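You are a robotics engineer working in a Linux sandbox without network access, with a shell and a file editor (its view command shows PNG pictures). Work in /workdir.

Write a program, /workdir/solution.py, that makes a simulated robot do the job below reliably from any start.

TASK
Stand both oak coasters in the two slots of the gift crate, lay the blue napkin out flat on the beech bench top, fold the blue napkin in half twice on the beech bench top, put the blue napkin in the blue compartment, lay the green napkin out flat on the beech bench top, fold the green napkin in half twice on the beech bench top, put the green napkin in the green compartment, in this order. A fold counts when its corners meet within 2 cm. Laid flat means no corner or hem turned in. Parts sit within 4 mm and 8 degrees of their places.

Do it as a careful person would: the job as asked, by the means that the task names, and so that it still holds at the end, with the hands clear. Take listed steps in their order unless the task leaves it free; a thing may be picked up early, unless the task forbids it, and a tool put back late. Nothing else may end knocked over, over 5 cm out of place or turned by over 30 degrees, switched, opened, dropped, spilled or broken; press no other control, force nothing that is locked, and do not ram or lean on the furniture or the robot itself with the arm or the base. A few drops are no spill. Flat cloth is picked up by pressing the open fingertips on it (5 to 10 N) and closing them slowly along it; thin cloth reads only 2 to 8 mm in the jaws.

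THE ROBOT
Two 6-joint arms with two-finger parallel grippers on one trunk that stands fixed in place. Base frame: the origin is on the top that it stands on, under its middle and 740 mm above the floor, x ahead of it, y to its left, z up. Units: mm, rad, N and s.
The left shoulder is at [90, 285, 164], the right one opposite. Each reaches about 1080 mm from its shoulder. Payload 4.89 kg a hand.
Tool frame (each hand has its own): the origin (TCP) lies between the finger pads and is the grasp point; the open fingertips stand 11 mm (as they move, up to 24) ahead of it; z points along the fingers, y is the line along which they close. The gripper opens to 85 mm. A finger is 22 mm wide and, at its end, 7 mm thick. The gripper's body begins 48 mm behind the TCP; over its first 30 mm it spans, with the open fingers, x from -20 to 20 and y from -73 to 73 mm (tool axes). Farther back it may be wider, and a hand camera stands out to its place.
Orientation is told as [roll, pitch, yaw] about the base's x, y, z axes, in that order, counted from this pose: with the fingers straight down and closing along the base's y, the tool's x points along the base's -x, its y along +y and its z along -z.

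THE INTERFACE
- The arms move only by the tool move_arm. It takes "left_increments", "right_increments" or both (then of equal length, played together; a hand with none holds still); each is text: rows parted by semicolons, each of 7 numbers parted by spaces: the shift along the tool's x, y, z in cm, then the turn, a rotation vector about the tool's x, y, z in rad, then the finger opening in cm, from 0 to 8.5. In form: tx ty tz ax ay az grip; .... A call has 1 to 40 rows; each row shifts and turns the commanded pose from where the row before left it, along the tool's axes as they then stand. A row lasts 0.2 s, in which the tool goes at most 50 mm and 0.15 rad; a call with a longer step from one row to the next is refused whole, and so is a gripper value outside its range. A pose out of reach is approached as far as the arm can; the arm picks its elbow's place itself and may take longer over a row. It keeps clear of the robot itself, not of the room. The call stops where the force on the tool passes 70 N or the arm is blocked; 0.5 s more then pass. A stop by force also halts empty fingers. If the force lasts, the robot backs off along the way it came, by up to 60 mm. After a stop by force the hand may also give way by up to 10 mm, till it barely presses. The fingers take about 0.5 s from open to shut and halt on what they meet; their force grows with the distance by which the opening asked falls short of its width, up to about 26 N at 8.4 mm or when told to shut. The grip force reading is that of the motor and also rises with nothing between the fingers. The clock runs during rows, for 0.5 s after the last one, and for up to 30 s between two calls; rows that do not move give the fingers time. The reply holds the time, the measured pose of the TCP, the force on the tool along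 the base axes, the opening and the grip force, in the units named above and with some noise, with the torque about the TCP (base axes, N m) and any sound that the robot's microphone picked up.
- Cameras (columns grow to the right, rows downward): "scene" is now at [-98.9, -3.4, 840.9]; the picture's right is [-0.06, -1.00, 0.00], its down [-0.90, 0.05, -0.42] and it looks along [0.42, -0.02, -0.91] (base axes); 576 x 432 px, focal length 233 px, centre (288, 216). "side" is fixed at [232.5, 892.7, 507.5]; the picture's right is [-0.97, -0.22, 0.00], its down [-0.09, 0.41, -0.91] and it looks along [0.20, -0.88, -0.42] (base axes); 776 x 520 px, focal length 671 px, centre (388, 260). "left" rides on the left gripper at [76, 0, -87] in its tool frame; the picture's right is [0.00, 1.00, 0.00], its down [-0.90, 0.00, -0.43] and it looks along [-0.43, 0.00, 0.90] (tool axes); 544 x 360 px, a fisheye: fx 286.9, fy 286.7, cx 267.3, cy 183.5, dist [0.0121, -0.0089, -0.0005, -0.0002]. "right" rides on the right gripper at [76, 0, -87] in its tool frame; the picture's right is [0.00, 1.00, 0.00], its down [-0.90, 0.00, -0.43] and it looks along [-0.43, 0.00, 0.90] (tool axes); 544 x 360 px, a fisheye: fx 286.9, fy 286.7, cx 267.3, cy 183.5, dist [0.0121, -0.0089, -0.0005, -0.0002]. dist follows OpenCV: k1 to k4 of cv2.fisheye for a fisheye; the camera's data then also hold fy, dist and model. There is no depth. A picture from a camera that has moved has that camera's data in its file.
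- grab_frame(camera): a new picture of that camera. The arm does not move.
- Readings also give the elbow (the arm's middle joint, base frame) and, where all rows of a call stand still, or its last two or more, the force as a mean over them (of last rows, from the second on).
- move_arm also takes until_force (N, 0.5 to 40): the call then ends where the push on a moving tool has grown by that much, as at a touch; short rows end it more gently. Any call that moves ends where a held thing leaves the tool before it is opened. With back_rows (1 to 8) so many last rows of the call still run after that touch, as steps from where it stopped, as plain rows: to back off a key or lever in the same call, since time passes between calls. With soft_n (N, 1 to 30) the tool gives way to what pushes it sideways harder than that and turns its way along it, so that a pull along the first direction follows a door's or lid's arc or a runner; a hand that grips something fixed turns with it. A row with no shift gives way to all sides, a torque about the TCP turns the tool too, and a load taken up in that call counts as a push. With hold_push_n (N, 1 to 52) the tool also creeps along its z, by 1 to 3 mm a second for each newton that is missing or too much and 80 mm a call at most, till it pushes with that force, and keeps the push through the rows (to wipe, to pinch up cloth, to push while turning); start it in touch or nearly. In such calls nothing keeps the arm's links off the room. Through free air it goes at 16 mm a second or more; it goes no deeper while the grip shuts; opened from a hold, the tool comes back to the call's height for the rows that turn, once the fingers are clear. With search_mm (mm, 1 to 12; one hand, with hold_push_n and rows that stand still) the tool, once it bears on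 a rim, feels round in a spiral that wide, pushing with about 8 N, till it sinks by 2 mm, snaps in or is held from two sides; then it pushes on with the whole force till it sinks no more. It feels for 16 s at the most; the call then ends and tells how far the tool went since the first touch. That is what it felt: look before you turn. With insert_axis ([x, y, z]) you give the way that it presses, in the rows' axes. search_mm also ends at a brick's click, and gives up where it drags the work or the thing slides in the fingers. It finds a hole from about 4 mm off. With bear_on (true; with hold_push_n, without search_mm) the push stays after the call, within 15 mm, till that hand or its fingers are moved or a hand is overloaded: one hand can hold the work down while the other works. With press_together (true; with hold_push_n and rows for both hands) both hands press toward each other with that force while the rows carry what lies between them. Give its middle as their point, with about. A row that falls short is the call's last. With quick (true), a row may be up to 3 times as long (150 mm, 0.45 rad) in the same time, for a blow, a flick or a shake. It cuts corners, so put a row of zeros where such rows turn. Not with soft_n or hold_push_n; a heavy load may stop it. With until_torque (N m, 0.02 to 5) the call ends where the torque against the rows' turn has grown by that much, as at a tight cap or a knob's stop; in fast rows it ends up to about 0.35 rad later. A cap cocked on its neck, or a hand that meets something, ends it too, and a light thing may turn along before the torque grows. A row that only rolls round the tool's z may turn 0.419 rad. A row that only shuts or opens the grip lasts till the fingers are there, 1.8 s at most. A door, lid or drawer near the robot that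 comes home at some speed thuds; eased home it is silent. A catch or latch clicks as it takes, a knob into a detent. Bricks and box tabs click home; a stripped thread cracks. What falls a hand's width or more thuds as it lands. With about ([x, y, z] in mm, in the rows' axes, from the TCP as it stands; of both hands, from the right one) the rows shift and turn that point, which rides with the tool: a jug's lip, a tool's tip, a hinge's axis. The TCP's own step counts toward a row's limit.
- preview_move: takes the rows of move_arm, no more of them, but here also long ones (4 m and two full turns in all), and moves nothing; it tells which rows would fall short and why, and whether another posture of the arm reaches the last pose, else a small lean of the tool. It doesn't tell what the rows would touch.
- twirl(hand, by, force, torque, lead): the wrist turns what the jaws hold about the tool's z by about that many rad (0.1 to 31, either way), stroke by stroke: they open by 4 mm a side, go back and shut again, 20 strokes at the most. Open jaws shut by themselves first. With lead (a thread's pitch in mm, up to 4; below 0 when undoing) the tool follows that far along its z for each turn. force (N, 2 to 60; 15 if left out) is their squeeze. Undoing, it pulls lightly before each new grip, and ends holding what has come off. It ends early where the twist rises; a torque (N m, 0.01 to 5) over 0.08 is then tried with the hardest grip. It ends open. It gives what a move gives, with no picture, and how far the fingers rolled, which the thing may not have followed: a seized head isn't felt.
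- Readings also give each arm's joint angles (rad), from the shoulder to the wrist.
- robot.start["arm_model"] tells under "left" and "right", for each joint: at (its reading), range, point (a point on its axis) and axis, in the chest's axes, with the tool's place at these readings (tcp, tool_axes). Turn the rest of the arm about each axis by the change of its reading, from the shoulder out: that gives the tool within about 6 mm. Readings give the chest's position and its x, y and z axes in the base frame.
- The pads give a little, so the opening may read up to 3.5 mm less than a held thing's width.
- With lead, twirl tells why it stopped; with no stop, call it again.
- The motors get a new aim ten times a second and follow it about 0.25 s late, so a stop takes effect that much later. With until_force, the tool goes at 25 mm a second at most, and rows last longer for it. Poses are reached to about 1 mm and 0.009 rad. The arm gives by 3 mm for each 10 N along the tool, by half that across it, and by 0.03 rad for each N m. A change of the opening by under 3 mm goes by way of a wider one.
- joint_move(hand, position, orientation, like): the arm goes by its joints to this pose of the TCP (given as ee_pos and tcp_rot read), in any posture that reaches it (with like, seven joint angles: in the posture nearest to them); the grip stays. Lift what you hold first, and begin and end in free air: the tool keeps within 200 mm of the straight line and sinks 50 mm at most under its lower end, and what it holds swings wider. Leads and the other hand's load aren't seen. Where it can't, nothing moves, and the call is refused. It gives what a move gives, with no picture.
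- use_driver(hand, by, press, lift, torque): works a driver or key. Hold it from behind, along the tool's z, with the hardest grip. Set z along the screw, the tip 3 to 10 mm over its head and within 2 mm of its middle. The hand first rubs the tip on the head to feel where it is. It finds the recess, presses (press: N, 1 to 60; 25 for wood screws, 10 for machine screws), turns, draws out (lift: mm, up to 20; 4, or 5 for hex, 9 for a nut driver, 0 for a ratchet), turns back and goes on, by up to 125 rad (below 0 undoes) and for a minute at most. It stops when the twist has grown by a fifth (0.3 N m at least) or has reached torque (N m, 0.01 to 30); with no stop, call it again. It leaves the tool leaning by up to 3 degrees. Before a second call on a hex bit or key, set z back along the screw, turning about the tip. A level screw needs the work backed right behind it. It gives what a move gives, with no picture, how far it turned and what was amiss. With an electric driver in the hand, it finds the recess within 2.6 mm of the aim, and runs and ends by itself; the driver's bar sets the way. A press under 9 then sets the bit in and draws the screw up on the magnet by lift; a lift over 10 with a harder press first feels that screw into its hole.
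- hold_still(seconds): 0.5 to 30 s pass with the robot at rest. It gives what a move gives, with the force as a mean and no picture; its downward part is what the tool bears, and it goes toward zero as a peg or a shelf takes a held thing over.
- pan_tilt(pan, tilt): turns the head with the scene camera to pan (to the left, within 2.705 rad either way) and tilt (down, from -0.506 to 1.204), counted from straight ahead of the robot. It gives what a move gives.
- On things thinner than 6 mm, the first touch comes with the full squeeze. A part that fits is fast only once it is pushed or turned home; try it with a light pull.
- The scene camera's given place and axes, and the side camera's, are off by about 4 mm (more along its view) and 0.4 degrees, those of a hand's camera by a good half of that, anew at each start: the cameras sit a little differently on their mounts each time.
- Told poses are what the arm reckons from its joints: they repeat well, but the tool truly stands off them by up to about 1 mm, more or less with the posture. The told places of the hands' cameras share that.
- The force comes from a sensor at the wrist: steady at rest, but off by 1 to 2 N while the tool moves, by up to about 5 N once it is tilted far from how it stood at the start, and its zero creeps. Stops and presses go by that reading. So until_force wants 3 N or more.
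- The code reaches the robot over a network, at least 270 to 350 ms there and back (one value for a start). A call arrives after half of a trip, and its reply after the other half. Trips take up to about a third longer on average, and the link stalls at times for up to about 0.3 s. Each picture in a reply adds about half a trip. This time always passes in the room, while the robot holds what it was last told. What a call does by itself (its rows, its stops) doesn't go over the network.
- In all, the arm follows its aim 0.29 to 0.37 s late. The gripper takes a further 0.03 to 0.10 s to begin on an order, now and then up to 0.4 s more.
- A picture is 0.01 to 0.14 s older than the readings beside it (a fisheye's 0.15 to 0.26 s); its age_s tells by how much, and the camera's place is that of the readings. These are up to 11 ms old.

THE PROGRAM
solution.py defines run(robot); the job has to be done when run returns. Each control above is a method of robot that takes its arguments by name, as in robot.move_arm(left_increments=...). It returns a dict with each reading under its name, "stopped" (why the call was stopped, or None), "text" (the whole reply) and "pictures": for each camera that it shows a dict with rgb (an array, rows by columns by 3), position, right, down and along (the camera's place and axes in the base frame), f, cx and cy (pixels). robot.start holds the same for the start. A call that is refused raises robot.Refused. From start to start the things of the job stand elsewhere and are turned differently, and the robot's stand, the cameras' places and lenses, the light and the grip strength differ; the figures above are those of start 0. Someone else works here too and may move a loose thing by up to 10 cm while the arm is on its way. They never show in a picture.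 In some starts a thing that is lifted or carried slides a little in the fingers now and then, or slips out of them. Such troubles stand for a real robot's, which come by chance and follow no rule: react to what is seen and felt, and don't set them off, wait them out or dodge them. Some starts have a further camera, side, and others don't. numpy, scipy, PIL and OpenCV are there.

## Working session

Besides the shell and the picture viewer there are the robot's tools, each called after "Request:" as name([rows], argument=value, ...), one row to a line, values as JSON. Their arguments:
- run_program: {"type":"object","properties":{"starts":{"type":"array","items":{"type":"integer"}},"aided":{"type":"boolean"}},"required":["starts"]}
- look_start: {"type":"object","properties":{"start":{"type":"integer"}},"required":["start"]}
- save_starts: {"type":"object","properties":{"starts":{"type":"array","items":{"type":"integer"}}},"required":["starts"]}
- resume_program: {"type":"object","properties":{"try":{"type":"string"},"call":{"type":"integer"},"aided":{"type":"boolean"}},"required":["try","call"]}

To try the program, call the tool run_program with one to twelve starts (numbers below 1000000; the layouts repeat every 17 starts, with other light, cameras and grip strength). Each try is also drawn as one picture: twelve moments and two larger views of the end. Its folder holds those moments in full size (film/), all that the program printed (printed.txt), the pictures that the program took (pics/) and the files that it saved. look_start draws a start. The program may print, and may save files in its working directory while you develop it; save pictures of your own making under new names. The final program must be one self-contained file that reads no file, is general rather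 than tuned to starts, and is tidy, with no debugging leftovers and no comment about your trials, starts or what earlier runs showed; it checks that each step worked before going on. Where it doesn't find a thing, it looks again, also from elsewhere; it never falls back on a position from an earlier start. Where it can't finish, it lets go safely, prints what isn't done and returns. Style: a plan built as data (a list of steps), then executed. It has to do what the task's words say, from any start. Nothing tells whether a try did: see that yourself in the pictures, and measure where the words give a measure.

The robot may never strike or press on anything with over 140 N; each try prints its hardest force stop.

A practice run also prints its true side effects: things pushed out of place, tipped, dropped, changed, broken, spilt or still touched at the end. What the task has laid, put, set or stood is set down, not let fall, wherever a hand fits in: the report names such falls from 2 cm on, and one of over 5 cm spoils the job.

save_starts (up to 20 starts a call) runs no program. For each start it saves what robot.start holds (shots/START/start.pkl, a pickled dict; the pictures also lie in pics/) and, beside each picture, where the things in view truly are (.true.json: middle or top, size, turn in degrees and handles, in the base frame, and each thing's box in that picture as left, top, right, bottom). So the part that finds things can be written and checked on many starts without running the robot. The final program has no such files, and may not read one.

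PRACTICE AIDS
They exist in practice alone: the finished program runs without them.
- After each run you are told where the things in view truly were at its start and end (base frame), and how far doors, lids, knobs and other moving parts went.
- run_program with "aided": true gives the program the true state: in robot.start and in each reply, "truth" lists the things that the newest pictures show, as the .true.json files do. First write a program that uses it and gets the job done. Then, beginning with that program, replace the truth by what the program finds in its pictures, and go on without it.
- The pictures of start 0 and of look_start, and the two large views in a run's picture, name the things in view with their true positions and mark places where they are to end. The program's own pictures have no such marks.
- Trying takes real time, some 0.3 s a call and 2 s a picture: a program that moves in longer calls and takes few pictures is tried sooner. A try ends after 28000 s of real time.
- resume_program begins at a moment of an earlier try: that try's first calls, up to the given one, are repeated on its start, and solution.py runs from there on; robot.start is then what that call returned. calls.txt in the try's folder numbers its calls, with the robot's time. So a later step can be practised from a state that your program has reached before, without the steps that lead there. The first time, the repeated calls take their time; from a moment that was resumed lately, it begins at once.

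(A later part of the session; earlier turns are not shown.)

```bash
cd /workdir; cat src/napkin.py
```

```text
from bench import *  #src
# ---------------------------------------------------------------- handling cloth

CLOTH_HOLD = 0.3  # the least opening that tells of cloth in the jaws
TWO_LAYERS = 4.5  # the least opening that tells of a pleat of two layers

# A place to pinch: the point between the fingertips, the way into the cloth, the tool's yaw and how it leans aside.
Grip = namedtuple("Grip", "point inward yaw splay", defaults=[np.zeros(2)])


def fingers_at(grip, shift, height, opening, lean=np.zeros(2)):
    """The pose with the fingertips' middle over a grip's point plus a shift; the hand leans the way of lean."""
    axes = turned(grip.yaw)
    for way in (grip.splay, lean):
        axes = Rotation.from_rotvec(np.cross(UP, np.r_[way, 0])).as_matrix() @ axes
    return Pose(np.r_[grip.point + shift, height] - axes[:, 2] * tip_ahead(opening), axes, opening)


def pressing_rows(poses):
    """Rows that change only the opening take seconds each; a slight shift along the fingers' edge keeps them short."""
    return [pose.but(by=pose.axes[:, 0] * 0.6 * (i % 2)) for i, pose in enumerate(poses)]


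def hem_grips(a, b):
    """Grips for both hands near the ends of the hem from a to b, which has the cloth on its left; the nearer first."""
    along = unit(b - a)
    inward, yaw = left_of(along), nearest_angle(bearing(along), 0, np.pi)
    ends = sorted([a + 20 * along + 32 * inward, b - 20 * along + 32 * inward], key=lambda end: end @ heading(yaw))
    return {hand: Grip(end, inward, yaw) for hand, end in zip(HANDS if yaw < 0 else HANDS[::-1], ends)}


class ClothMoves:
    """The ways in which the hands pick cloth up, carry it and lay it down."""

    def __init__(self, bench):
        self.bench, self.arms = bench, bench.arms

    def grips_now(self, hands, inward):
        aim = self.arms.aim
        return {hand: Grip(aim[hand].fingertips()[:2], inward, aim[hand].yaw(hand)) for hand in hands}

    def pinch(self, grips, opening=40.0, press=7.0, level=0.0, clear=14.0, slide=0.0, lean=0.0):
        """Presses the open fingertips on the cloth and shuts them; with slide 1, the inner one keeps its place."""
        arms = self.arms

        def at(hand, height, gap=opening):
            grip = grips[hand]
            return fingers_at(grip, grip.inward * slide * (opening - gap) / 2, height, gap, -grip.inward * lean)

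        arms.route(*[{hand: at(hand, height) for hand in grips} for height in (125, level + 4 + clear)])
        arms.move({hand: at(hand, level + 4) for hand in grips}, step=5, until_force=8)
        gaps = [opening] * 6 + list(np.linspace(opening, 0, 8)) + [0, 0]
        arms.play({hand: pressing_rows([at(hand, arms.aim[hand].fingertips()[2], gap) for gap in gaps])
                   for hand in grips}, hold_push_n=press)
        say(arms, "pinched", COLOUR[0], grips)  #dev
        arms.holding = {hand: CLOTH_HOLD for hand in grips if arms.opening(hand) > CLOTH_HOLD}
        return min(arms.opening(hand) for hand in grips)

    def unpinch(self, grips, opening=44.0, level=0.0, slide=0.0, drag=0.0):
        """Presses the fingertips on the bench and opens them, which draws the pleat flat; drag pulls the cloth on."""
        arms = self.arms
        arms.holding.clear()
        steps = [(0, 0)] * 4 + [(gap, 0) for gap in np.linspace(0, opening, 9)]
        steps += [(opening, gone) for gone in np.linspace(0, drag, 4)]
        arms.play({hand: pressing_rows([fingers_at(grip, -grip.inward * (slide * gap / 2 + gone), level + 4, gap)
                                        for gap, gone in steps]) for hand, grip in grips.items()}, hold_push_n=4)
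        arms.route(*[{hand: arms.aim[hand].but(z=z) for hand in grips} for z in (50, 130)], step=30)
        say(arms, "unpinched", COLOUR[0], [])  #dev

    def release(self, hands, way):
        """Lets go, and strokes the cloth that stood in the jaws down along way with the trailing finger."""
        grips = self.grips_now(hands, -way)

        def at(gone, height, gap):
            return {hand: fingers_at(grip, way * gone, height, gap) for hand, grip in grips.items()}

        self.arms.holding.clear()
        self.arms.move(at(1, 8, 12), at(2, 8, 24), at(4, 7, 32), at(14, 5, 32), at(35, 4, 32), at(33, 30, 32), step=9)
        self.arms.route(at(10, 110, 50))

    def draw_taut(self, most):
        """Moves the hands apart till the cloth between them pulls."""
        aim = self.arms.aim
        out = unit((aim["left"].pos - aim["right"].pos) * [1, 1, 0])
        self.arms.move({hand: aim[hand].but(by=out * OUTWARD[hand] * most / 2) for hand in HANDS}, step=3, until_force=3)
        say(self.arms, "taut", COLOUR[0])  #dev

    def hang(self, holder):
        """Holds the napkin up in front of the other hand."""
        arms, taker = self.arms, OTHER[holder]
        middle = mid_yaw(holder, hang_pose(holder).pos)
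        high = hang_pose(holder, np.clip(arms.aim[holder].yaw(holder), middle - 2.7, middle + 2.7))
        arms.route({holder: arms.aim[holder].but(z=380)}, {holder: high, taker: halfway(taker)}, {taker: lookout(taker)})

    def scan(self, holder, colour):
        """Turns the hanging napkin before the other hand's camera; gives the points of its body."""
        arms, taker = self.arms, OTHER[holder]
        first = arms.aim[holder].yaw(holder)
        way = 1.0 if first < mid_yaw(holder, arms.aim[holder].pos) else -1.0
        shots = []
        for k in range(6):
            arms.route({holder: hang_pose(holder, first + way * k * np.pi / 6)})
            view, hold = self.bench.look(taker), arms.measured(holder)
            shots.append((view, silhouette(view, self.bench.backdrops[taker], colour),
                          hold.pos - TIP * UP, hold.yaw(holder)))
        return carve(shots)

    def take_hem(self, holder, body):
        """The other hand takes the hanging napkin by a hem, well above its lowest tip."""
        arms, taker, bite = self.arms, OTHER[holder], 25.0
        low = body[:, 2].min()
        tip = body[body[:, 2] < low + 6]
        tip = tip[np.linalg.norm(tip - tip[tip[:, 2].argmin()], axis=1) < 25].mean(0)[:2]

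        def layer(rise):
            flat = body[np.abs(body[:, 2] - low - rise) < 4.5, :2]
            return flat[np.linalg.norm(flat - tip, axis=1) < 1.2 * rise + 15]

        rise = float(np.clip(-low - 205, 50, 80))
        cut, spine = layer(rise), tip * (1 + rise / low)
        if not len(cut) or not len(layer(40)):
            return False
        look = lookout(taker)
        ahead, axis = heading(look.yaw(taker)), fit_line(layer(40))[1]
        middle, now = mid_yaw(holder, arms.aim[holder].pos), arms.aim[holder].yaw(holder)
        options = []
        for out in (axis, -axis):
            reach = (cut - spine) @ out
            edge = cut[reach > reach.max() - bite].mean(0)
            edge += out * (reach.max() - 4 - (edge - spine) @ out)
            yaw = nearest_angle(bearing(-ahead) - bearing(out), middle)
            cost = abs(yaw - now) * 4 - min(reach.max(), 65) + 1000 * (abs(yaw - middle) > 2.9)
            options.append((cost, yaw, edge - out * bite))
        _, yaw, spot = min(options, key=lambda option: option[0])
        log("take: length %.0f" % -low, "tip", tip, "spot", spot)  #dev
        hold = hang_pose(holder, yaw)
        target = hold.fingertips() + spin(yaw) @ np.r_[spot, low + rise]
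        grip = Pose(target - look.axes[:, 2] * (TIP - 4), look.axes, OPEN)
        ready = grip.but(by=-np.r_[ahead, 0] * ((grip.pos - look.pos)[:2] @ ahead))
        arms.route({holder: hold, taker: ready})
        arms.route({taker: grip}, step=25)
        arms.move({taker: grip.but(grip=0)})
        say(arms, "taken", COLOUR[0])  #dev
        if arms.opening(taker) > CLOTH_HOLD:
            arms.holding[taker] = CLOTH_HOLD
        else:
            arms.route({taker: look})
        return taker in arms.holding

    def spread_and_lay(self, holder):
        """Brings both hands level, draws the napkin taut and drags it on to the bench, toward the robot."""
        arms, taker, way = self.arms, OTHER[holder], heading(np.pi)
        span = length(arms.aim[holder].fingertips() - arms.aim[taker].fingertips()) - 30
        places = {hand: [372, 20 * OUTWARD[holder] + span / 2 * OUTWARD[hand], 320] for hand in HANDS}
        yaws = {taker: -np.pi / 2 * OUTWARD[taker]}
        swung = arms.aim[holder].yaw(holder) + yaws[taker] - lookout(taker).yaw(taker)
        middle = mid_yaw(holder, places[holder])
        yaws[holder] = np.clip(swung, middle - 2.5, middle + 2.5)
        arms.route({hand: Pose(places[hand], turned(yaws[hand]), 0) for hand in HANDS}, step=35, turn=0.12)
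        self.draw_taut(90)
        grips = self.grips_now(HANDS, -way)

        def at(gone, height):
            return {hand: fingers_at(grip, way * gone, height, 0) for hand, grip in grips.items()}

        arms.route(at(0, 225), step=35)
        arms.move(at(12, 200), at(65, 180), at(210, 35), at(235, 8), step=18)
        self.release(HANDS, way)
        return way

    def lay_by_hem(self, grips, turn_over):
        """Lifts the napkin by the hem that is pinched and drags it on to the bench, along the crate."""
        arms = self.arms
        near, far = grips.values()
        middle, half = (near.point + far.point) / 2, length(far.point - near.point) / 2 - 4
        way = np.array([0.0, np.sign(cross(near.inward, heading(near.yaw))) * (-1 if turn_over else 1)])
        goal = np.array([WORK_SPOT[0] - 5, -160 * way[1]])

        def swung(part, z):
            frame = Place(middle + (goal - middle) * part ** np.array([0.6, 2.0]), near.yaw * (1 - part))
            return {hand: Pose([*frame.at([x, 0]), z], turned(frame.yaw), 0) for hand, x in zip(grips, (-half, half))}

        arms.route(swung(0, 250), step=35)
        arms.move(*[swung(part, 265) for part in ramp(max(abs(near.yaw) / 0.13, length(goal - middle) / 25, 7))])
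        self.draw_taut(30)
        taut = self.grips_now(HANDS, -way)

        def at(gone, height):
            return {hand: fingers_at(grip, way * gone, height, 0) for hand, grip in taut.items()}

        arms.move(at(0, 220), at(12, 200), at(65, 180), at(250, 40), at(268, 30), at(258, 4), step=16)
        say(arms, "down", COLOUR[0])  #dev
        self.unpinch(self.grips_now(HANDS, -way), slide=1.0, drag=14.0)
        return way

    def drape(self, grips, way, path, level, lean):
        """Lays what hangs from the grips down along a path of (way gone, height, share of the lean); lets go."""
        def at(gone, height, share=1.0, gap=0.0):
            return {hand: fingers_at(grip, way * gone, height, gap, way * lean * share) for hand, grip in grips.items()}

        self.arms.move(*[at(*point) for point in path], at(0, level + 8), step=12)
        say(self.arms, "down", COLOUR[0], grips)  #dev
        self.arms.holding.clear()
        self.arms.move(at(1, level + 10, gap=12), at(3, level + 12, gap=24), at(3 + 40 * lean, level + 40, gap=28), step=8)
        self.arms.route(at(3 + 55 * lean, level + 125, 0, 40))

    def halve(self, grips, end, level, lean):
        """Lifts the line that halves the napkin and lays both halves down together, with that line at end."""
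        way = next(iter(grips.values())).inward
        start = (sum(grip.point for grip in grips.values()) / len(grips) - end) @ way
        ends = {hand: grip._replace(point=grip.point - way * start) for hand, grip in grips.items()}
        self.arms.route(*[{hand: fingers_at(grip, way * gone, height, 0) for hand, grip in ends.items()}
                          for gone, height in ((start, 135), (-150, 140))], step=20)
        say(self.arms, "lifted", COLOUR[0], grips)  #dev
        self.drape(ends, way, [(-140, 118, 0), (-100, 98, 0.33), (-30, 30, 1)], level, lean)

    def set_down(self):
        """Lays whatever cloth is still held on the bench, with one hand."""
        arms = self.arms
        aloft = [hand for hand in arms.holding if arms.aim[hand].pos[2] > 70]
        holder = max(aloft, key=lambda hand: arms.aim[hand].pos[2], default=None)
        arms.holding = {holder: CLOTH_HOLD} if holder else {}
        if holder:
            arms.park([OTHER[holder]])
            way = np.array([0.0, OUTWARD[holder]])
            grip = Grip(np.array([WORK_SPOT[0], 0.0]), -way, 0.0)
            arms.route({holder: arms.aim[holder].but(z=max(arms.aim[holder].pos[2], 380))},
                       {holder: fingers_at(grip, -140 * way, 355, 0)})
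            arms.move(*[{holder: fingers_at(grip, way * y, z, 0)} for y, z in ((-120, 270), (120, 8))], step=20)
            self.release([holder], way)


# ---------------------------------------------------------------- the napkins

class Napkin:
    """One napkin on its way from a heap to its compartment."""

    def __init__(self, moves, colour):
        self.moves, self.bench, self.arms, self.colour = moves, moves.bench, moves.arms, colour
        self.side = "left" if COMPARTMENT_Y[colour] > 0 else "right"
        self.outline = None  # as last seen; None once it may have moved
        self.handled = False
        self.held_side = np.zeros(2)  # the side by which it was last laid down is a fold more often than a hem
        self.hem_lays = 0  # since it was last shaken out
        self.misses = []  # places where a pinch caught nothing

    def look_at(self, spot):
        """The patch of its colour that is nearest to a spot, seen from above that spot."""
        hand = "left" if spot[1] > -130 else "right"
        place = np.minimum(spot + [60, 0], [560, np.inf])
        place = ARM_BASE[hand] + unit(place - ARM_BASE[hand]) * max(length(place - ARM_BASE[hand]), 300)
        self.arms.route({hand: Pose([*place, 275], turned(0, 0.3), OPEN), OTHER[hand]: parked(OTHER[hand])})
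        view = self.bench.look(hand)
        mask = colour_mask(view, self.colour, zoom=2)
        view.blank(mask, self.bench.compartment(self.colour), (COMPARTMENT + 4,) * 2, [RIM_TOP], zoom=2)
        found = [outline for outline in patches(view, mask, self.colour, 3.0)
                 if 60 < outline.middle[0] < 720 and abs(outline.middle[1] - self.bench.crate.middle[1]) < 600
                 and min(length(outline.middle - base) for base in ARM_BASE.values()) > 170]
        return max(found, key=lambda outline: outline.depth(spot), default=None)

    def look_round(self, spot):
        for _ in range(3):
            outline = self.look_at(spot)
            if outline is None or length(outline.middle - spot) < 115:
                break
            spot = outline.middle
        return outline

    def find(self):
        beside = np.array([0, 280 * OUTWARD[self.side]])
        outline = self.look_round(WORK_SPOT if self.handled else self.bench.crate.at(beside))
        if outline is None:
            crate = self.bench.look_at_crate()
            outline = self.bench.contents(self.colour)
            for spot in (crate.at(beside), WORK_SPOT, crate.middle, crate.at(-beside)):
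                outline = outline or self.look_round(spot)
        if outline is None:
            raise Trouble(f"the {self.colour} napkin is not to be seen")
        return outline

    def seen(self):
        if self.outline is None:
            COLOUR[0] = self.colour + " napkin"  #dev
            self.outline = self.find()
            q = self.outline.quad()  #dev
            say(self.arms, "seen area %.2f quad %s sides %s dents %s" % (self.outline.area / SIDE ** 2, q.round().astype(int).tolist(), side_lengths(q).round(), self.outline.dents(q).round()), COLOUR[0], [])  #dev
        return self.outline

    def take_in_hand(self):
        """The outline to work by, which is out of date from then on."""
        outline, self.outline = self.seen(), None
        return outline

    def have_room(self, grips, opening=40.0):
        return all(self.bench.has_room(hand, grip.point, grip.yaw, opening) for hand, grip in grips.items())

    def pinch(self, grips, least=CLOTH_HOLD, **options):
        """Pinches with each hand, or else smooths the pleats out again."""
        if self.moves.pinch(grips, **options) <= least:
            self.misses += [grip.point for grip in grips.values()]
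            self.moves.unpinch(grips, options.get("opening", 40.0), self.arms.aim[next(iter(grips))].fingertips()[2])
            raise Trouble("the pinch did not catch the cloth")
        self.handled, self.misses = True, []

    def missed_near(self, point):
        return sum(length(point - miss) < 20 for miss in self.misses)

    # laying it out

    def best_tip(self, outline):
        """The hand and the grip for the most corner-like tip of the outline, or else for any part of the cloth."""
        places = [(corner.doubt + rank, corner.tip + corner.inward * inset, bearing(corner.inward) + turn)
                  for corner in outline.corners() for rank, inset, turn in VAR["tips"]]
        inside = grid(*[np.arange(low, high, 15.0) for low, high in zip(outline.points.min(0), outline.points.max(0))])
        places += [(30 - outline.depth(point) / 5, point, self.bench.crate.yaw + turn)
                   for point in inside.reshape(-1, 2) if outline.depth(point) > 6 for turn in (0, np.pi / 2)]
        options = []
        for cost, point, across in places:
            for hand in HANDS:
                middle = mid_yaw(hand, point)
                for yaw in nearest_angle(across + np.array([0, np.pi]), middle):
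                    worry = 10 * self.missed_near(point) + abs(yaw - middle) / 20 - OUTWARD[hand] * point[1] / 1000
                    options.append((cost + worry, hand, Grip(point, heading(yaw), yaw)))
        for _, hand, grip in sorted(options, key=lambda option: option[0]):
            if OUTWARD[hand] * grip.point[1] > -160 and self.have_room({hand: grip}):
                log("tip %.1f" % _, hand, grip.point, "yaw %.2f" % grip.yaw)  #dev
                return hand, grip
        raise Trouble(f"there is no room to pinch the {self.colour} napkin")

    def best_hem(self, outline, square):
        """Grips for the stretch of the outline that is most surely a free hem; None if none is sure enough."""
        if square:
            corners = outline.quad()
            hems = [((dent + abs(SIDE - length(b - a)) / 2) / 5, a, b)
                    for dent, (a, b) in zip(outline.dents(corners), sides(corners))]
        else:
            hems = outline.hems()
        options = []
        for doubt, a, b in hems:
            grips = hem_grips(a, b)
            doubt += (3 if square else 12) * max(cross(self.held_side, unit(b - a)) - 0.5, 0)
            doubt += 4 * sum(self.missed_near(grip.point) for grip in grips.values())
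            if doubt < 7.5 and self.have_room(grips):
                options.append((doubt, grips))
        log("hems", [(round(float(d), 1), [g.point.round().tolist() for g in gs.values()]) for d, gs in sorted(options, key=lambda o: o[0])[:2]], "square" * int(square), "lays", self.hem_lays)  #dev
        return min(options, key=lambda option: option[0])[1] if options else None

    def shake_out(self, outline):
        """Hangs the napkin up by a tip, takes a hem with the other hand and lays it down spread between the two."""
        holder, grip = self.best_tip(outline)
        self.arms.route({OTHER[holder]: parked(OTHER[holder])})
        self.pinch({holder: grip}, level=2.0, clear=60.0)
        self.hem_lays = 0
        self.moves.hang(holder)
        for _ in range(3):
            body = self.moves.scan(holder, self.colour)
            if len(body) and self.moves.take_hem(holder, body):
                self.held_side = self.moves.spread_and_lay(holder)
                return
        raise Trouble("the second hand did not catch the hanging napkin")

    def open_up(self):
        """One round of laying out: by a hem if one lies free, else by shaking it out."""
        outline = self.take_in_hand()
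        spans = side_lengths(outline.quad())
        square = outline.area > 0.76 * SIDE ** 2 and spans.min() > SIDE - 65 and spans.max() < SIDE + 20
        grips = self.best_hem(outline, square) if self.hem_lays < (8 if square else 3) else None
        if grips is None:
            return self.shake_out(outline)
        self.pinch(grips)
        self.hem_lays += 1
        self.held_side = self.moves.lay_by_hem(grips, turn_over=square and self.hem_lays % 4 == 0)

    def is_flat(self):
        outline = self.seen()
        corners = outline.quad()
        spans = side_lengths(corners)
        return (spans.min() > SIDE - 9 and spans.max() < SIDE + 12 and outline.dents(corners).max() < 8
                and abs(self.first_fold(corners)["left"].yaw) < 0.3 and self.have_room(self.first_fold(corners)))

    # folding it

    @staticmethod
    def first_fold(corners):
        """Grips on the line that halves the flat napkin from near to far."""
        a, b, c, d = facing(corners, heading(np.pi / 2))
        near, far = (b + c) / 2, (a + d) / 2
        along = unit(far - near)
        way, yaw = -left_of(along), bearing(along)
        return {"left": Grip(near + 22 * along, way, yaw), "right": Grip(far - 22 * along, way, yaw)}

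    @staticmethod
    def second_fold(corners):
        """Grips on the line that halves the halved napkin; the hands lean apart to make room for each other."""
        a, b, c, d = facing(corners, heading(0))
        left, right = (b + c) / 2, (a + d) / 2
        along = unit(left - right)
        way = -left_of(along)
        return {"left": Grip(left - 24 * along, way, bearing(-along), 0.15 * along),
                "right": Grip(right + 22 * along, way, bearing(along), -0.15 * along)}

    def fold_once(self):
        grips = self.first_fold(self.take_in_hand().quad())
        self.pinch(grips)
        self.moves.halve(grips, np.array([WORK_SPOT[0], -55.0]), level=0.0, lean=0.5)

    def fold_again(self):
        grips = self.second_fold(self.take_in_hand().quad())
        self.pinch(grips, TWO_LAYERS, opening=45.0, press=VAR["press2"] + 2 * len(self.misses), level=4.0)
        self.moves.halve(grips, np.array([300.0, 0.0]), level=4.0, lean=0.4)

    def is_folded_to(self, size):
        """Whether the outline is a rectangle of this size along x and y; a layer that is off sticks out of it."""
        outline = self.seen()
        corners = facing(outline.quad(), heading(-np.pi / 2))
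        excess = side_lengths(corners) - np.tile(size, 2)
        return excess.min() > -16 and excess.max() < 10 and outline.dents(corners).max() < 16

    def is_halved(self):
        return self.is_folded_to([SIDE, SIDE / 2 - 2])

    def is_quartered(self):
        return self.is_folded_to([SIDE / 2 - 2, SIDE / 2 - 2])

    # putting it away

    def stow(self):
        """Picks the packet up by its last fold and lays it into its compartment."""
        arms, hand, home = self.arms, self.side, self.bench.compartment(self.colour)
        a, b, c, d = facing(self.take_in_hand().quad(), heading(0))
        inward, way = unit(c + d - a - b), heading(home.yaw)
        end = Grip(home.at([VAR["end"], 0]), -way, home.yaw - OUTWARD[hand] * np.pi / 2)
        grip = Grip((a + b) / 2 + VAR["pin"] * inward, inward, nearest_angle(bearing(left_of(inward)), end.yaw, np.pi))
        arms.route({OTHER[hand]: parked(OTHER[hand])})
        self.pinch({hand: grip}, opening=2 * VAR["pin"] + 34, press=9.0, level=5.0, clear=20.0, slide=1.0, lean=0.08)
        held = arms.aim[hand]
        arms.route(*[{hand: held.but(by=np.r_[inward * back, up])} for back, up in ((25, 70), (80, 165))], step=20)
        arms.route({hand: fingers_at(end, -80 * way, 175, 0)}, step=30)
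        say(arms, "carried", COLOUR[0], [hand])  #dev
        self.moves.drape({hand: end}, way, [(-80, 128, 0), (-92, 112, 0), (-72, 92, 0.3), (-18, 40, 1)], 12.0, 0.2)

    def is_stowed(self):
        """Whether it lies in its compartment, still as small as a napkin that is folded twice."""
        self.bench.look_at_crate()
        self.outline, contents = None, self.bench.contents(self.colour)
        if contents: say(self.arms, "contents area %.0f box %s at %s" % (contents.area, side_lengths(contents.box()).round(), self.bench.compartment(self.colour).local(contents.middle).round()), COLOUR[0], [])  #dev
        return contents is not None and contents.area > 6000 and side_lengths(contents.box()).max() < 175
```

```bash
cd /workdir; cat src/geo.py src/motion.py src/bench.py src/plan.py src/dev.py src/devrun.py
```

```text
"""Packs the gift crate: two coasters into its slots, two napkins laid out, folded twice and put away.

Lengths are in mm and angles in rad, in the robot's base frame.
"""
import re
from collections import namedtuple
from functools import partial

import cv2
import numpy as np
from scipy import ndimage
from scipy.spatial.transform import Rotation

SIDE = 250.0  # of a napkin
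CRATE = np.array([90.0, 198.0])  # half its length and width
COMPARTMENT = 84.0  # half its side
COMPARTMENT_Y = {"green": 108.0, "blue": -108.0}
SLOT_Y = 12.25
RIM_TOP, FLOOR_TOP = 36.0, 6.0
COASTER_TOP = 98.0  # as it stands in its holder
WORK_SPOT = np.array([230.0, -25.0])  # the stretch of bench before the crate that both hands reach
UP = np.array([0.0, 0.0, 1.0])


class Trouble(Exception):
    """A step did not go as planned."""


# ---------------------------------------------------------------- geometry

def length(v):
    return float(np.linalg.norm(v))


def unit(v):
    return v / max(length(v), 1e-9)


def heading(angle):
    return np.array([np.cos(angle), np.sin(angle)])


def bearing(v):
    return float(np.arctan2(v[1], v[0]))


def left_of(v):
    return np.array([-v[1], v[0]])


def cross(a, b):
    return a[..., 0] * b[..., 1] - a[..., 1] * b[..., 0]


def nearest_angle(angle, middle, period=2 * np.pi):
    return (angle - middle + period / 2) % period - period / 2 + middle


def spin(angle):
    return Rotation.from_euler("z", angle).as_matrix()


def degrees_within(most, step):
    return np.radians(np.arange(-most, most + step / 2, step))


def grid(*marks):
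    return np.stack(np.meshgrid(*marks, indexing="ij"), -1)


def meeting(a, u, b, v):
    """Where the line through a along u meets that through b along v."""
    return a + u * cross(b - a, v) / (cross(u, v) or 1e-9)


def fit_line(points):
    """A point on the best line, its direction from the first point to the last, and the scatter about it."""
    middle = points.mean(0)
    _, spread, axes = np.linalg.svd(points - middle, full_matrices=False)
    return middle, axes[0] * np.sign(axes[0] @ (points[-1] - points[0]) + 1e-9), spread[-1] / np.sqrt(len(points))


def sides(corners):
    return list(zip(corners, np.roll(corners, -1, 0)))


def side_lengths(corners):
    return np.array([length(b - a) for a, b in sides(corners)])


def facing(corners, way):
    """The corners in an order that begins with the two of the side that faces that way."""
    return np.roll(corners, -int(np.argmax([(a + b) @ way for a, b in sides(corners)])), 0)


class Place:
    """A middle and a turn on the bench; score tells how well a picture bore it out."""

    def __init__(self, middle, yaw, score=0.0):
        self.middle, self.yaw, self.score = np.array(middle, float), float(yaw), score
        self.axes = np.array([heading(yaw), left_of(heading(yaw))])

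    def at(self, points):
        return self.middle + np.asarray(points, float) @ self.axes

    def local(self, points):
        return (np.asarray(points, float) - self.middle) @ self.axes.T

    def clearance(self, points, half):
        """How far the nearest of the points stays outside a box that is centred here."""
        return (np.abs(self.local(points)) - half).max(-1).min()


class View:
    """A picture with its camera's place and lens."""

    def __init__(self, picture):
        self.rgb = np.ascontiguousarray(picture["rgb"])
        self.pos = np.array(picture["position"], float)
        u, _, vt = np.linalg.svd(np.array([picture["right"], picture["down"], picture["along"]], float))
        self.axes = u @ vt
        self.f = np.array([picture["f"], picture.get("fy", picture["f"])], float)
        self.c = np.array([picture["cx"], picture["cy"]], float)
        self.dist = np.array(picture["dist"], float) if picture.get("model") == "fisheye" else None

    def bend(self, theta):
        t2, k = theta * theta, self.dist
        return theta * (1 + t2 * (k[0] + t2 * (k[1] + t2 * (k[2] + t2 * k[3]))))

    def project(self, points):
        q = (np.asarray(points, float) - self.pos) @ self.axes.T
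        if self.dist is None:
            xy = q[..., :2] / np.maximum(q[..., 2:], 1e-3)
        else:
            r = np.maximum(np.linalg.norm(q[..., :2], axis=-1, keepdims=True), 1e-9)
            xy = q[..., :2] / r * self.bend(np.minimum(np.arctan2(r, q[..., 2:]), 1.5))
        return xy * self.f + self.c

    def rays(self, pixels):
        xy = (np.asarray(pixels, float) - self.c) / self.f
        if self.dist is None:
            d = np.concatenate([xy, np.ones_like(xy[..., :1])], -1)
        else:
            r = np.maximum(np.linalg.norm(xy, axis=-1, keepdims=True), 1e-9)
            theta = r.copy()
            for _ in range(6):
                theta += r - self.bend(theta)
            d = np.concatenate([xy / r * np.sin(theta), np.cos(theta)], -1)
        d = d @ self.axes
        return d / np.linalg.norm(d, axis=-1, keepdims=True)

    def on_level(self, pixels, z):
        """The points of the level z that these pixels show."""
        d = self.rays(pixels)
        return (self.pos + d * ((z - self.pos[2]) / np.minimum(d[..., 2:], -1e-3)))[..., :2]

    def pixels(self, points, z):
        return self.project(np.concatenate([points, np.full_like(points[..., :1], z)], -1))

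    def sample(self, image, points, z):
        """An image's values at a grid of points on the level z; zero where the camera does not see them."""
        return cv2.remap(image, self.pixels(points, z).astype(np.float32), None, cv2.INTER_LINEAR)

    def blank(self, image, place, half, levels, zoom=1):
        """Clears the part of an image, enlarged by zoom, that shows a box."""
        points = place.at(grid(*[np.linspace(-h, h, 9) for h in half]).reshape(-1, 2))
        pixels = np.concatenate([self.pixels(points, z) for z in levels])
        cv2.fillConvexPoly(image, cv2.convexHull(np.round(pixels * zoom).astype(np.int32)), 0)
from geo import *  #src
# ---------------------------------------------------------------- moving the arms

HANDS = ("left", "right")
OUTWARD = {"left": 1.0, "right": -1.0}
OTHER = {"left": "right", "right": "left"}
ARM_BASE = {hand: np.array([60.0, 420.0 * OUTWARD[hand]]) for hand in HANDS}
FINGERS_DOWN = np.diag([-1.0, 1.0, -1.0])
OPEN = 85.0
TIP = 24.0  # how far the shut fingertips stand ahead of the TCP


def turned(yaw=0.0, pitch=0.0, roll=0.0):
    """Tool axes for an orientation as the robot tells it."""
    return Rotation.from_euler("xyz", [roll, pitch, yaw]).as_matrix() @ FINGERS_DOWN


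def turn_between(a, b):
    return Rotation.from_matrix(a.T @ b).as_rotvec()


def tip_ahead(opening):
    """How far the fingertips stand ahead of the TCP."""
    return np.sqrt(56.8 ** 2 - (opening / 2 - 5.4) ** 2) - 32.0


def mid_yaw(hand, pos):
    """The yaw at which the last wrist joint is in the middle of its range, with the tool upright at pos."""
    reach = np.asarray(pos)[:2] - ARM_BASE[hand]
    return bearing(reach) + OUTWARD[hand] * np.arcsin(min(127.0 / length(reach), 1.0))


def ramp(rows):
    """Parts of a way, for a move that speeds up and slows down and needs so many rows at full speed."""
    speeds = np.ones(int(np.ceil(rows)) + 1)
    speeds[[0, -1]] = 0.5
    return np.cumsum(speeds) / speeds.sum()


class Pose:
    """A tool pose with a finger opening."""

    def __init__(self, pos, axes, grip):
        self.pos, self.axes, self.grip = np.array(pos, float), axes, float(grip)

    def but(self, by=0.0, z=None, axes=None, grip=None):
        new = Pose(self.pos + by, self.axes if axes is None else axes, self.grip if grip is None else grip)
        if z is not None:
            new.pos[2] = z
        return new

    def spun(self, angle):
        return self.but(axes=spin(angle) @ self.axes)

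    def toward(self, other, part):
        turn = Rotation.from_rotvec(turn_between(self.axes, other.axes) * part).as_matrix()
        return Pose(self.pos + (other.pos - self.pos) * part, self.axes @ turn,
                    self.grip + (other.grip - self.grip) * part)

    def yaw(self, hand):
        """The yaw, unwrapped to lie within the range of that hand's wrist."""
        return nearest_angle(bearing(-self.axes[:, 0]), mid_yaw(hand, self.pos))

    def fingertips(self):
        return self.pos + self.axes[:, 2] * tip_ahead(self.grip)


def parked(hand):
    return Pose([330, 290 * OUTWARD[hand], 300], turned(-0.8 * OUTWARD[hand]), OPEN)


def halfway(hand):
    """A pose between an upright tool and one that looks across to the other hand."""
    return Pose([330, 150 * OUTWARD[hand], 310], turned(-1.08 * OUTWARD[hand], -0.5), OPEN)


def rows_text(start, poses):
    rows = []
    for pose in poses:
        shift = start.axes.T @ (pose.pos - start.pos) / 10
        values = [*shift, *turn_between(start.axes, pose.axes), np.clip(pose.grip, 0, OPEN) / 10]
        rows.append(" ".join(f"{value:.5f}" for value in values))
        start = pose
    return ";".join(rows)


def straight_tracks(start, goals, step, turn):
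    """Even rows from the start poses to the goals."""
    count = int(np.ceil(max(max(length(goal.pos - start[hand].pos) / step, 1e-6,
                                length(turn_between(start[hand].axes, goal.axes)) / turn)
                            for hand, goal in goals.items())))
    return {hand: [start[hand].toward(goal, (i + 1) / count) for i in range(count)] for hand, goal in goals.items()}


def gentle_tracks(start, goals, step, turn):
    """Rows that begin and end slowly and turn each wrist the way round that its range allows."""
    ways, count = {}, 2
    for hand, goal in goals.items():
        swing = goal.yaw(hand) - start[hand].yaw(hand)
        unswung = goal.spun(-swing)
        ways[hand] = (unswung, swing)
        angle = np.hypot(swing, length(turn_between(start[hand].axes, unswung.axes)))
        count = max(count, length(goal.pos - start[hand].pos) / step, angle / turn)
    return {hand: [start[hand].toward(unswung, part).spun(swing * part) for part in ramp(count)]
            for hand, (unswung, swing) in ways.items()}


class Arms:
    """Both arms, moved by absolute poses. A leg is a dict that gives a pose for each hand that moves."""

    def __init__(self, robot):
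        self.robot, self.reply = robot, robot.start
        self.aim = {hand: self.measured(hand) for hand in HANDS}
        self.holding = {}  # for each hand that holds something, the opening below which it has lost it

    def opening(self, hand):
        return self.reply[hand + "_opening"]

    def measured(self, hand):
        roll, pitch, yaw = self.reply[hand + "_tcp_rot"]
        return Pose(self.reply[hand + "_ee_pos"], turned(yaw, pitch, roll), min(self.opening(hand), OPEN))

    def play(self, tracks, **options):
        """Sends one pose a row for each hand named; tells whether a touch that was watched for ended it."""
        count = len(next(iter(tracks.values())))
        for first in range(0, count, 40):
            part = {hand: track[first:first + 40] for hand, track in tracks.items()}
            texts = {hand + "_increments": rows_text(self.aim[hand], part[hand]) for hand in part}
            self.reply = self.robot.move_arm(**texts, **options)
            stop = self.reply["stopped"]
            for hand in part:
                aim, now = part[hand][-1], self.measured(hand)
                astray = length(now.pos - aim.pos) > 8 or length(turn_between(now.axes, aim.axes)) > 0.05
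                if astray and not stop and "hold_push_n" not in options: log("ASTRAY", hand, aim.pos, now.pos, self.reply["text"][:200])  #dev
                self.aim[hand] = now.but(grip=aim.grip) if stop or astray or "hold_push_n" in options else aim
            if stop and "until_force" not in options: log("STOP", stop)  #dev
            self.check_holds()
            if stop and "left the tool" in stop:
                done = first + int(re.search(r"\d+|$", stop).group() or 1)
                rest = [{hand: track[i] for hand, track in tracks.items()} for i in range(done, count)]
                return bool(rest) and self.move(*rest, **options)
            if stop and "until_force" not in options:
                raise Trouble(stop)
            if stop:
                return True
        return False

    def check_holds(self):
        lost = [hand for hand, least in self.holding.items() if self.opening(hand) < least]
        for hand in lost:
            del self.holding[hand]
        if lost:
            raise Trouble(f"the {lost[0]} hand lost its hold")

    def follow(self, legs, make_tracks, step, turn, options):
        hands = [hand for hand in HANDS if any(hand in leg for leg in legs)]
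        last, tracks = dict(self.aim), {hand: [] for hand in hands}
        for leg in legs:
            part = make_tracks(last, {hand: leg.get(hand, last[hand]) for hand in hands}, step, turn)
            for hand in hands:
                tracks[hand] += part[hand]
                last[hand] = part[hand][-1]
        return self.play(tracks, **options)

    def move(self, *legs, step=45.0, turn=0.14, **options):
        """Goes through the legs at an even pace of at most step mm a row."""
        return self.follow(legs, straight_tracks, step, turn, options)

    def route(self, *legs, step=45.0, turn=0.14, **options):
        """Goes through the legs and slows down at the end of each."""
        return self.follow(legs, gentle_tracks, step, turn, options)

    def park(self, hands=HANDS):
        """Opens these hands a little, lifts them clear and takes them aside."""
        eased = {hand: self.aim[hand].but(grip=max(self.opening(hand), 18)) for hand in hands}
        lifted = {hand: pose.but(z=max(pose.pos[2], 220)) for hand, pose in eased.items()}
        upright = {hand: halfway(hand) for hand in hands if self.aim[hand].axes[2, 2] > -0.8}
        self.route(eased, lifted, upright, {hand: parked(hand) for hand in hands})
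from motion import *  #src
from sight import *  #src
# ---------------------------------------------------------------- the bench

FLOOR_POINTS = grid(*[np.arange(-COMPARTMENT, COMPARTMENT + 1, 1.5)] * 2)


def hang_pose(holder, yaw=0.0):
    """Where a hand holds a napkin up for the other one."""
    return Pose([345.0, 160.0 * OUTWARD[holder], 540.0], turned(yaw), 0)


def lookout(taker):
    """From where a hand looks at the napkin that the other one holds up."""
    yaw = halfway(taker).yaw(taker)
    return Pose([*(hang_pose(OTHER[taker]).pos[:2] - 175 * heading(yaw)), 315], turned(yaw, -1.15), OPEN)


class Bench:
    """What the cameras have told of the bench and the crate."""

    def __init__(self, arms):
        self.arms = arms
        self.camera_error = np.zeros(3)  # of the left hand's camera, in its tool's axes
        self.camera_checked = False
        self.crate = self.crate_view = None
        self.obstacles = []  # low things that the fingers keep off, each a place and half its size
        self.bare_floors = {}
        self.backdrops = {}

    def look(self, camera):
        view = View(self.arms.robot.grab_frame(camera=camera)["pictures"][camera])  #final
        view = snap(self.arms, camera)  #dev
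        if camera == "left":
            view.pos -= self.arms.aim["left"].axes @ self.camera_error
        return view

    def search_crate(self):
        """The crate's rough place, as the head's camera sees it."""
        for pan in (None, 0.0, 0.5, -0.5):
            if pan is not None:
                self.arms.route({hand: parked(hand).but(grip=self.arms.aim[hand].grip) for hand in HANDS})
                self.arms.robot.pan_tilt(pan=pan, tilt=1.15)
            crate = spot_crate(self.look("scene"), Place([400, 0], 0), 400, degrees_within(180, 6))
            log("spot", crate.middle, crate.yaw, crate.score)  #dev
            if crate.score > 1.0:
                return crate
        raise Trouble("the crate is not to be seen")

    def look_at_crate(self, turn=0.0):
        """Finds the crate's exact place from above, with the left hand."""
        self.crate = self.crate or self.search_crate()
        for _ in range(4):
            guess, yaw = self.crate, self.crate.yaw + turn
            above = Pose([*(guess.middle + 15 * heading(yaw)), 200], turned(yaw), self.arms.aim["left"].grip)
            aside = parked("right").but(by=[0, min(guess.middle[1], 0), 0])
            self.arms.route({"left": above, "right": aside})
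            self.crate_view = self.look("left")
            rough = spot_crate(self.crate_view, guess, 130, degrees_within(30, 5))
            self.crate = measure_crate(self.crate_view, rough) if rough.score > 0.9 else self.search_crate()
            log("crate", self.crate.middle, "%.1f deg, scores %.2f %.2f" % (np.degrees(self.crate.yaw), rough.score, self.crate.score), "true", truth(self.arms, "plywood gift crate"))  #dev
            if rough.score > 0.9 and length(self.crate.middle - guess.middle) < 20:
                return self.crate
        raise Trouble("the crate could not be measured")

    def check_camera(self):
        """Finds how far the left hand's camera is off: its error turns with the hand, the crate does not."""
        from_behind, from_before = self.look_at_crate(-np.pi), self.look_at_crate()
        error = (from_before.middle - from_behind.middle) / 2
        log("camera error", error)  #dev
        if length(error) < 12:
            self.camera_error = self.arms.aim["left"].axes.T @ np.r_[error, 0]
            self.camera_checked = True

    def note_backgrounds(self):
        """Takes the pictures against which a napkin shows up later: in its compartment and hanging in the air."""
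        self.look_at_crate()
        self.bare_floors = {colour: self.floor_brightness(colour) for colour in COMPARTMENT_Y}
        for taker in HANDS:
            self.arms.route({OTHER[taker]: hang_pose(OTHER[taker]).but(grip=OPEN), taker: halfway(taker)},
                            {taker: lookout(taker)})
            self.backdrops[taker] = self.look(taker)
            self.arms.route({taker: halfway(taker)})
        self.arms.route({hand: parked(hand) for hand in HANDS})

    def crate_colour(self, xs, ys):
        """The colour of a part of the crate's top in the last look at it."""
        colours = self.crate_view.sample(log_colours(self.crate_view), self.crate.at(grid(xs, ys)), RIM_TOP)
        return np.median(colours, axis=(0, 1))

    def compartment(self, colour):
        return Place(self.crate.at([0, COMPARTMENT_Y[colour]]), self.crate.yaw)

    def floor_brightness(self, colour):
        points = self.compartment(colour).at(FLOOR_POINTS)
        return self.crate_view.sample(log_colours(self.crate_view)[..., 0], points, FLOOR_TOP + 4)

    def contents(self, colour):
        """The outline of what lies in a compartment, by the change from its bare floor; None if nothing does."""
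        change = cv2.GaussianBlur(self.floor_brightness(colour) - self.bare_floors[colour], (0, 0), 1.0)
        np.save("change_%s_%d" % (colour, NS[0]), change)  #dev
        mask = cv2.morphologyEx((np.abs(change) > 0.08).astype(np.uint8), cv2.MORPH_OPEN, np.ones((7, 7), np.uint8))
        found = [Outline(self.compartment(colour).at(FLOOR_POINTS[contour[:, 0, 1], contour[:, 0, 0]]))
                 for contour in contours_of(mask)]
        return max((outline for outline in found if outline.area > 2500), key=lambda o: o.area, default=None)

    def has_room(self, hand, point, yaw, opening):
        """Whether an upright hand reaches down to a point, clear of the crate's walls and of the coasters."""
        frame = Place(point, yaw)
        fingers = frame.at(grid([-13, 13], np.linspace(-1, 1, 5) * (opening / 2 + 9)))
        body = frame.at([(-100, 0), (-76, -25), (-76, 25), (-50, 0), *grid([-20, 20], [-73, -36, 0, 36, 73]).reshape(-1, 2)])
        within = any(np.abs(self.compartment(colour).local(fingers)).max() < COMPARTMENT - 5 for colour in COMPARTMENT_Y)
        return (length(point - ARM_BASE[hand]) > 262 and 85 < point[0] < 660
                and abs(yaw - mid_yaw(hand, point)) < 2.9
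                and (within or self.crate.clearance(fingers, CRATE) > 4)
                and self.crate.clearance(body, (52, 30)) > 0
                and all(place.clearance(fingers, half) > 0 for place, half in self.obstacles))
from coasters import *  #src
from napkin import *  #src
# ---------------------------------------------------------------- the plan

# act is repeated until done tells so, at most tries times. Should ready no longer hold, the plan goes back by so many steps.
Step = namedtuple("Step", "text act done tries ready back", defaults=[lambda: True, 0])


def make_plan(bench, coasters, moves):
    plan = [Step("find the crate", bench.check_camera, lambda: bench.camera_checked, 3)]
    for name, slot in (("right", -SLOT_Y), ("left", SLOT_Y)):
        plan.append(Step(f"stand a coaster in the {name} slot",
                         partial(coasters.stand, slot), partial(coasters.stands_in, slot), 5))
    plan.append(Step("look the bench over", bench.note_backgrounds, lambda: len(bench.backdrops) == len(HANDS), 3))
    for colour in ("blue", "green"):
        napkin, name = Napkin(moves, colour), f"the {colour} napkin"
        plan += [Step(f"lay {name} out flat", napkin.open_up, napkin.is_flat, 30),
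                 Step(f"fold {name} in half", napkin.fold_once, napkin.is_halved, 8, napkin.is_flat, 1),
                 Step(f"fold {name} in half again", napkin.fold_again, napkin.is_quartered, 10, napkin.is_halved, 2),
                 Step(f"put {name} in its compartment", napkin.stow, napkin.is_stowed, 6, napkin.is_quartered, 3)]
    return plan


def let_go(arms, coasters, moves):
    """Sets down whatever is still held and takes both hands aside."""
    for _ in range(3):
        try:
            coasters.put_back()
            moves.set_down()
            return arms.park()
        except (Trouble, arms.robot.Refused) as trouble:
            print("While letting go:", trouble)
            log("LETGO", trouble)  #dev


def run(robot):
    arms = Arms(robot)
    bench = Bench(arms)
    coasters, moves = Coasters(bench), ClothMoves(bench)
    plan = make_plan(bench, coasters, moves)
    index, tries_left = 0, [step.tries for step in plan]
    index = dev_start(arms, bench, plan)  #dev
    while index < len(plan):
        step = plan[index]
        if arms.reply["t"] > VAR["limit"]: break  #dev
        try:
            if step.done():
                log("DONE", step.text, "t", arms.reply["t"], "call", CALLS[0])  #dev
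                index += 1
            elif tries_left[index] <= 0:
                break
            elif not step.ready():
                log("BACK from", step.text, "call", CALLS[0])  #dev
                index -= step.back
            else:
                log("ACT", step.text, "t", arms.reply["t"], "call", CALLS[0])  #dev
                step.act()
                tries_left[index] -= 1
        except (Trouble, robot.Refused) as trouble:
            print(f"Trouble at '{step.text}': {trouble}")  #final
            log("TROUBLE", step.text, trouble)  #dev
            let_go(arms, coasters, moves)
            tries_left[index] -= 1
            if tries_left[index] < 0:
                break
    let_go(arms, coasters, moves)
    print("Not done: " + "; ".join(step.text for step in plan[index:]) if index < len(plan) else "All done.")
    log("END", index, "t", arms.reply["t"])  #dev
# ---- development helpers (not part of the final program)
import os, time, json, inspect, traceback
from PIL import Image
np.set_printoptions(precision=1, suppress=True, linewidth=250)
NS, CALLS, COLOUR, VAR = [0], [0], ["blue napkin"], {}
def log(*a):
    with open("log.txt", "a") as f: print(*a, file=f)
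def things(reply, name): return [t for t in reply.get("truth") or [] if t["name"] == name]
def truth(arms, name):
    return [(np.array(t["own_corners"]).astype(int).tolist(), t["lies_open"], t["top_z"]) if "own_corners" in t else (t["centre"], t.get("yaw"), t.get("tilt")) for t in things(LAST[0] or arms.reply, name)]
LAST = [None]
def say(arms, tag, name, hands=("left", "right")):
    r = arms.reply
    s = " ".join("%s %s o%.1f f%s" % (h[0].upper(), np.round(r[h + "_ee_pos"]).astype(int).tolist(), r[h + "_opening"], np.round(r[h + "_wrist_force"]).astype(int).tolist()) for h in hands)
    log(tag, "t", r["t"], s, "TRUE", str(truth(arms, name)).replace(" ", ""))
def snap(arms, cam):
    q = arms.robot.grab_frame(camera=cam)
    NS[0] += 1
    os.makedirs("snaps", exist_ok=True)
    base = "snaps/%03d_%s_%s" % (NS[0], inspect.stack()[2].function.replace("_", ""), cam)
    p = q["pictures"][cam]
    Image.fromarray(p["rgb"]).save(base + ".png")
    d = {k: (v.tolist() if hasattr(v, "tolist") else v) for k, v in p.items() if k != "rgb"}
    d["truth"] = q.get("truth"); d["t"] = arms.reply["t"]; d["call"] = CALLS[0]; d["colour"] = COLOUR[0]
    json.dump(d, open(base + ".json", "w"))
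    return View(p)
def start_no(): return int(os.getcwd().split("start")[-1].split("_")[0])
class Counting:
    def __init__(self, robot): self._r = robot
    def __getattr__(self, k):
        f = getattr(self._r, k)
        if k not in ("move_arm", "grab_frame", "pan_tilt", "hold_still"): return f
        def g(**kw):
            CALLS[0] += 1
            LAST[0] = f(**kw)
            return LAST[0]
        return g
def dev_start(arms, bench, plan): return 0
plain_run = run
def run(robot):
    st = start_no()
    VAR.update(limit=1100, press2=9.0, end=35.0, pin=[8.0, 14.0][st % 2],
               tips=[[(0, 30, 0.0), (0.7, 40, np.pi / 2)], [(0, 40, np.pi / 2), (0.7, 30, 0.0)], [(0, 16, np.pi / 2), (0.7, 22, 0.0)]][st % 3])
    log(VAR)
    try: plain_run(Counting(robot))
    except Exception: log("CRASH", traceback.format_exc()[-900:]); print("crash")
```

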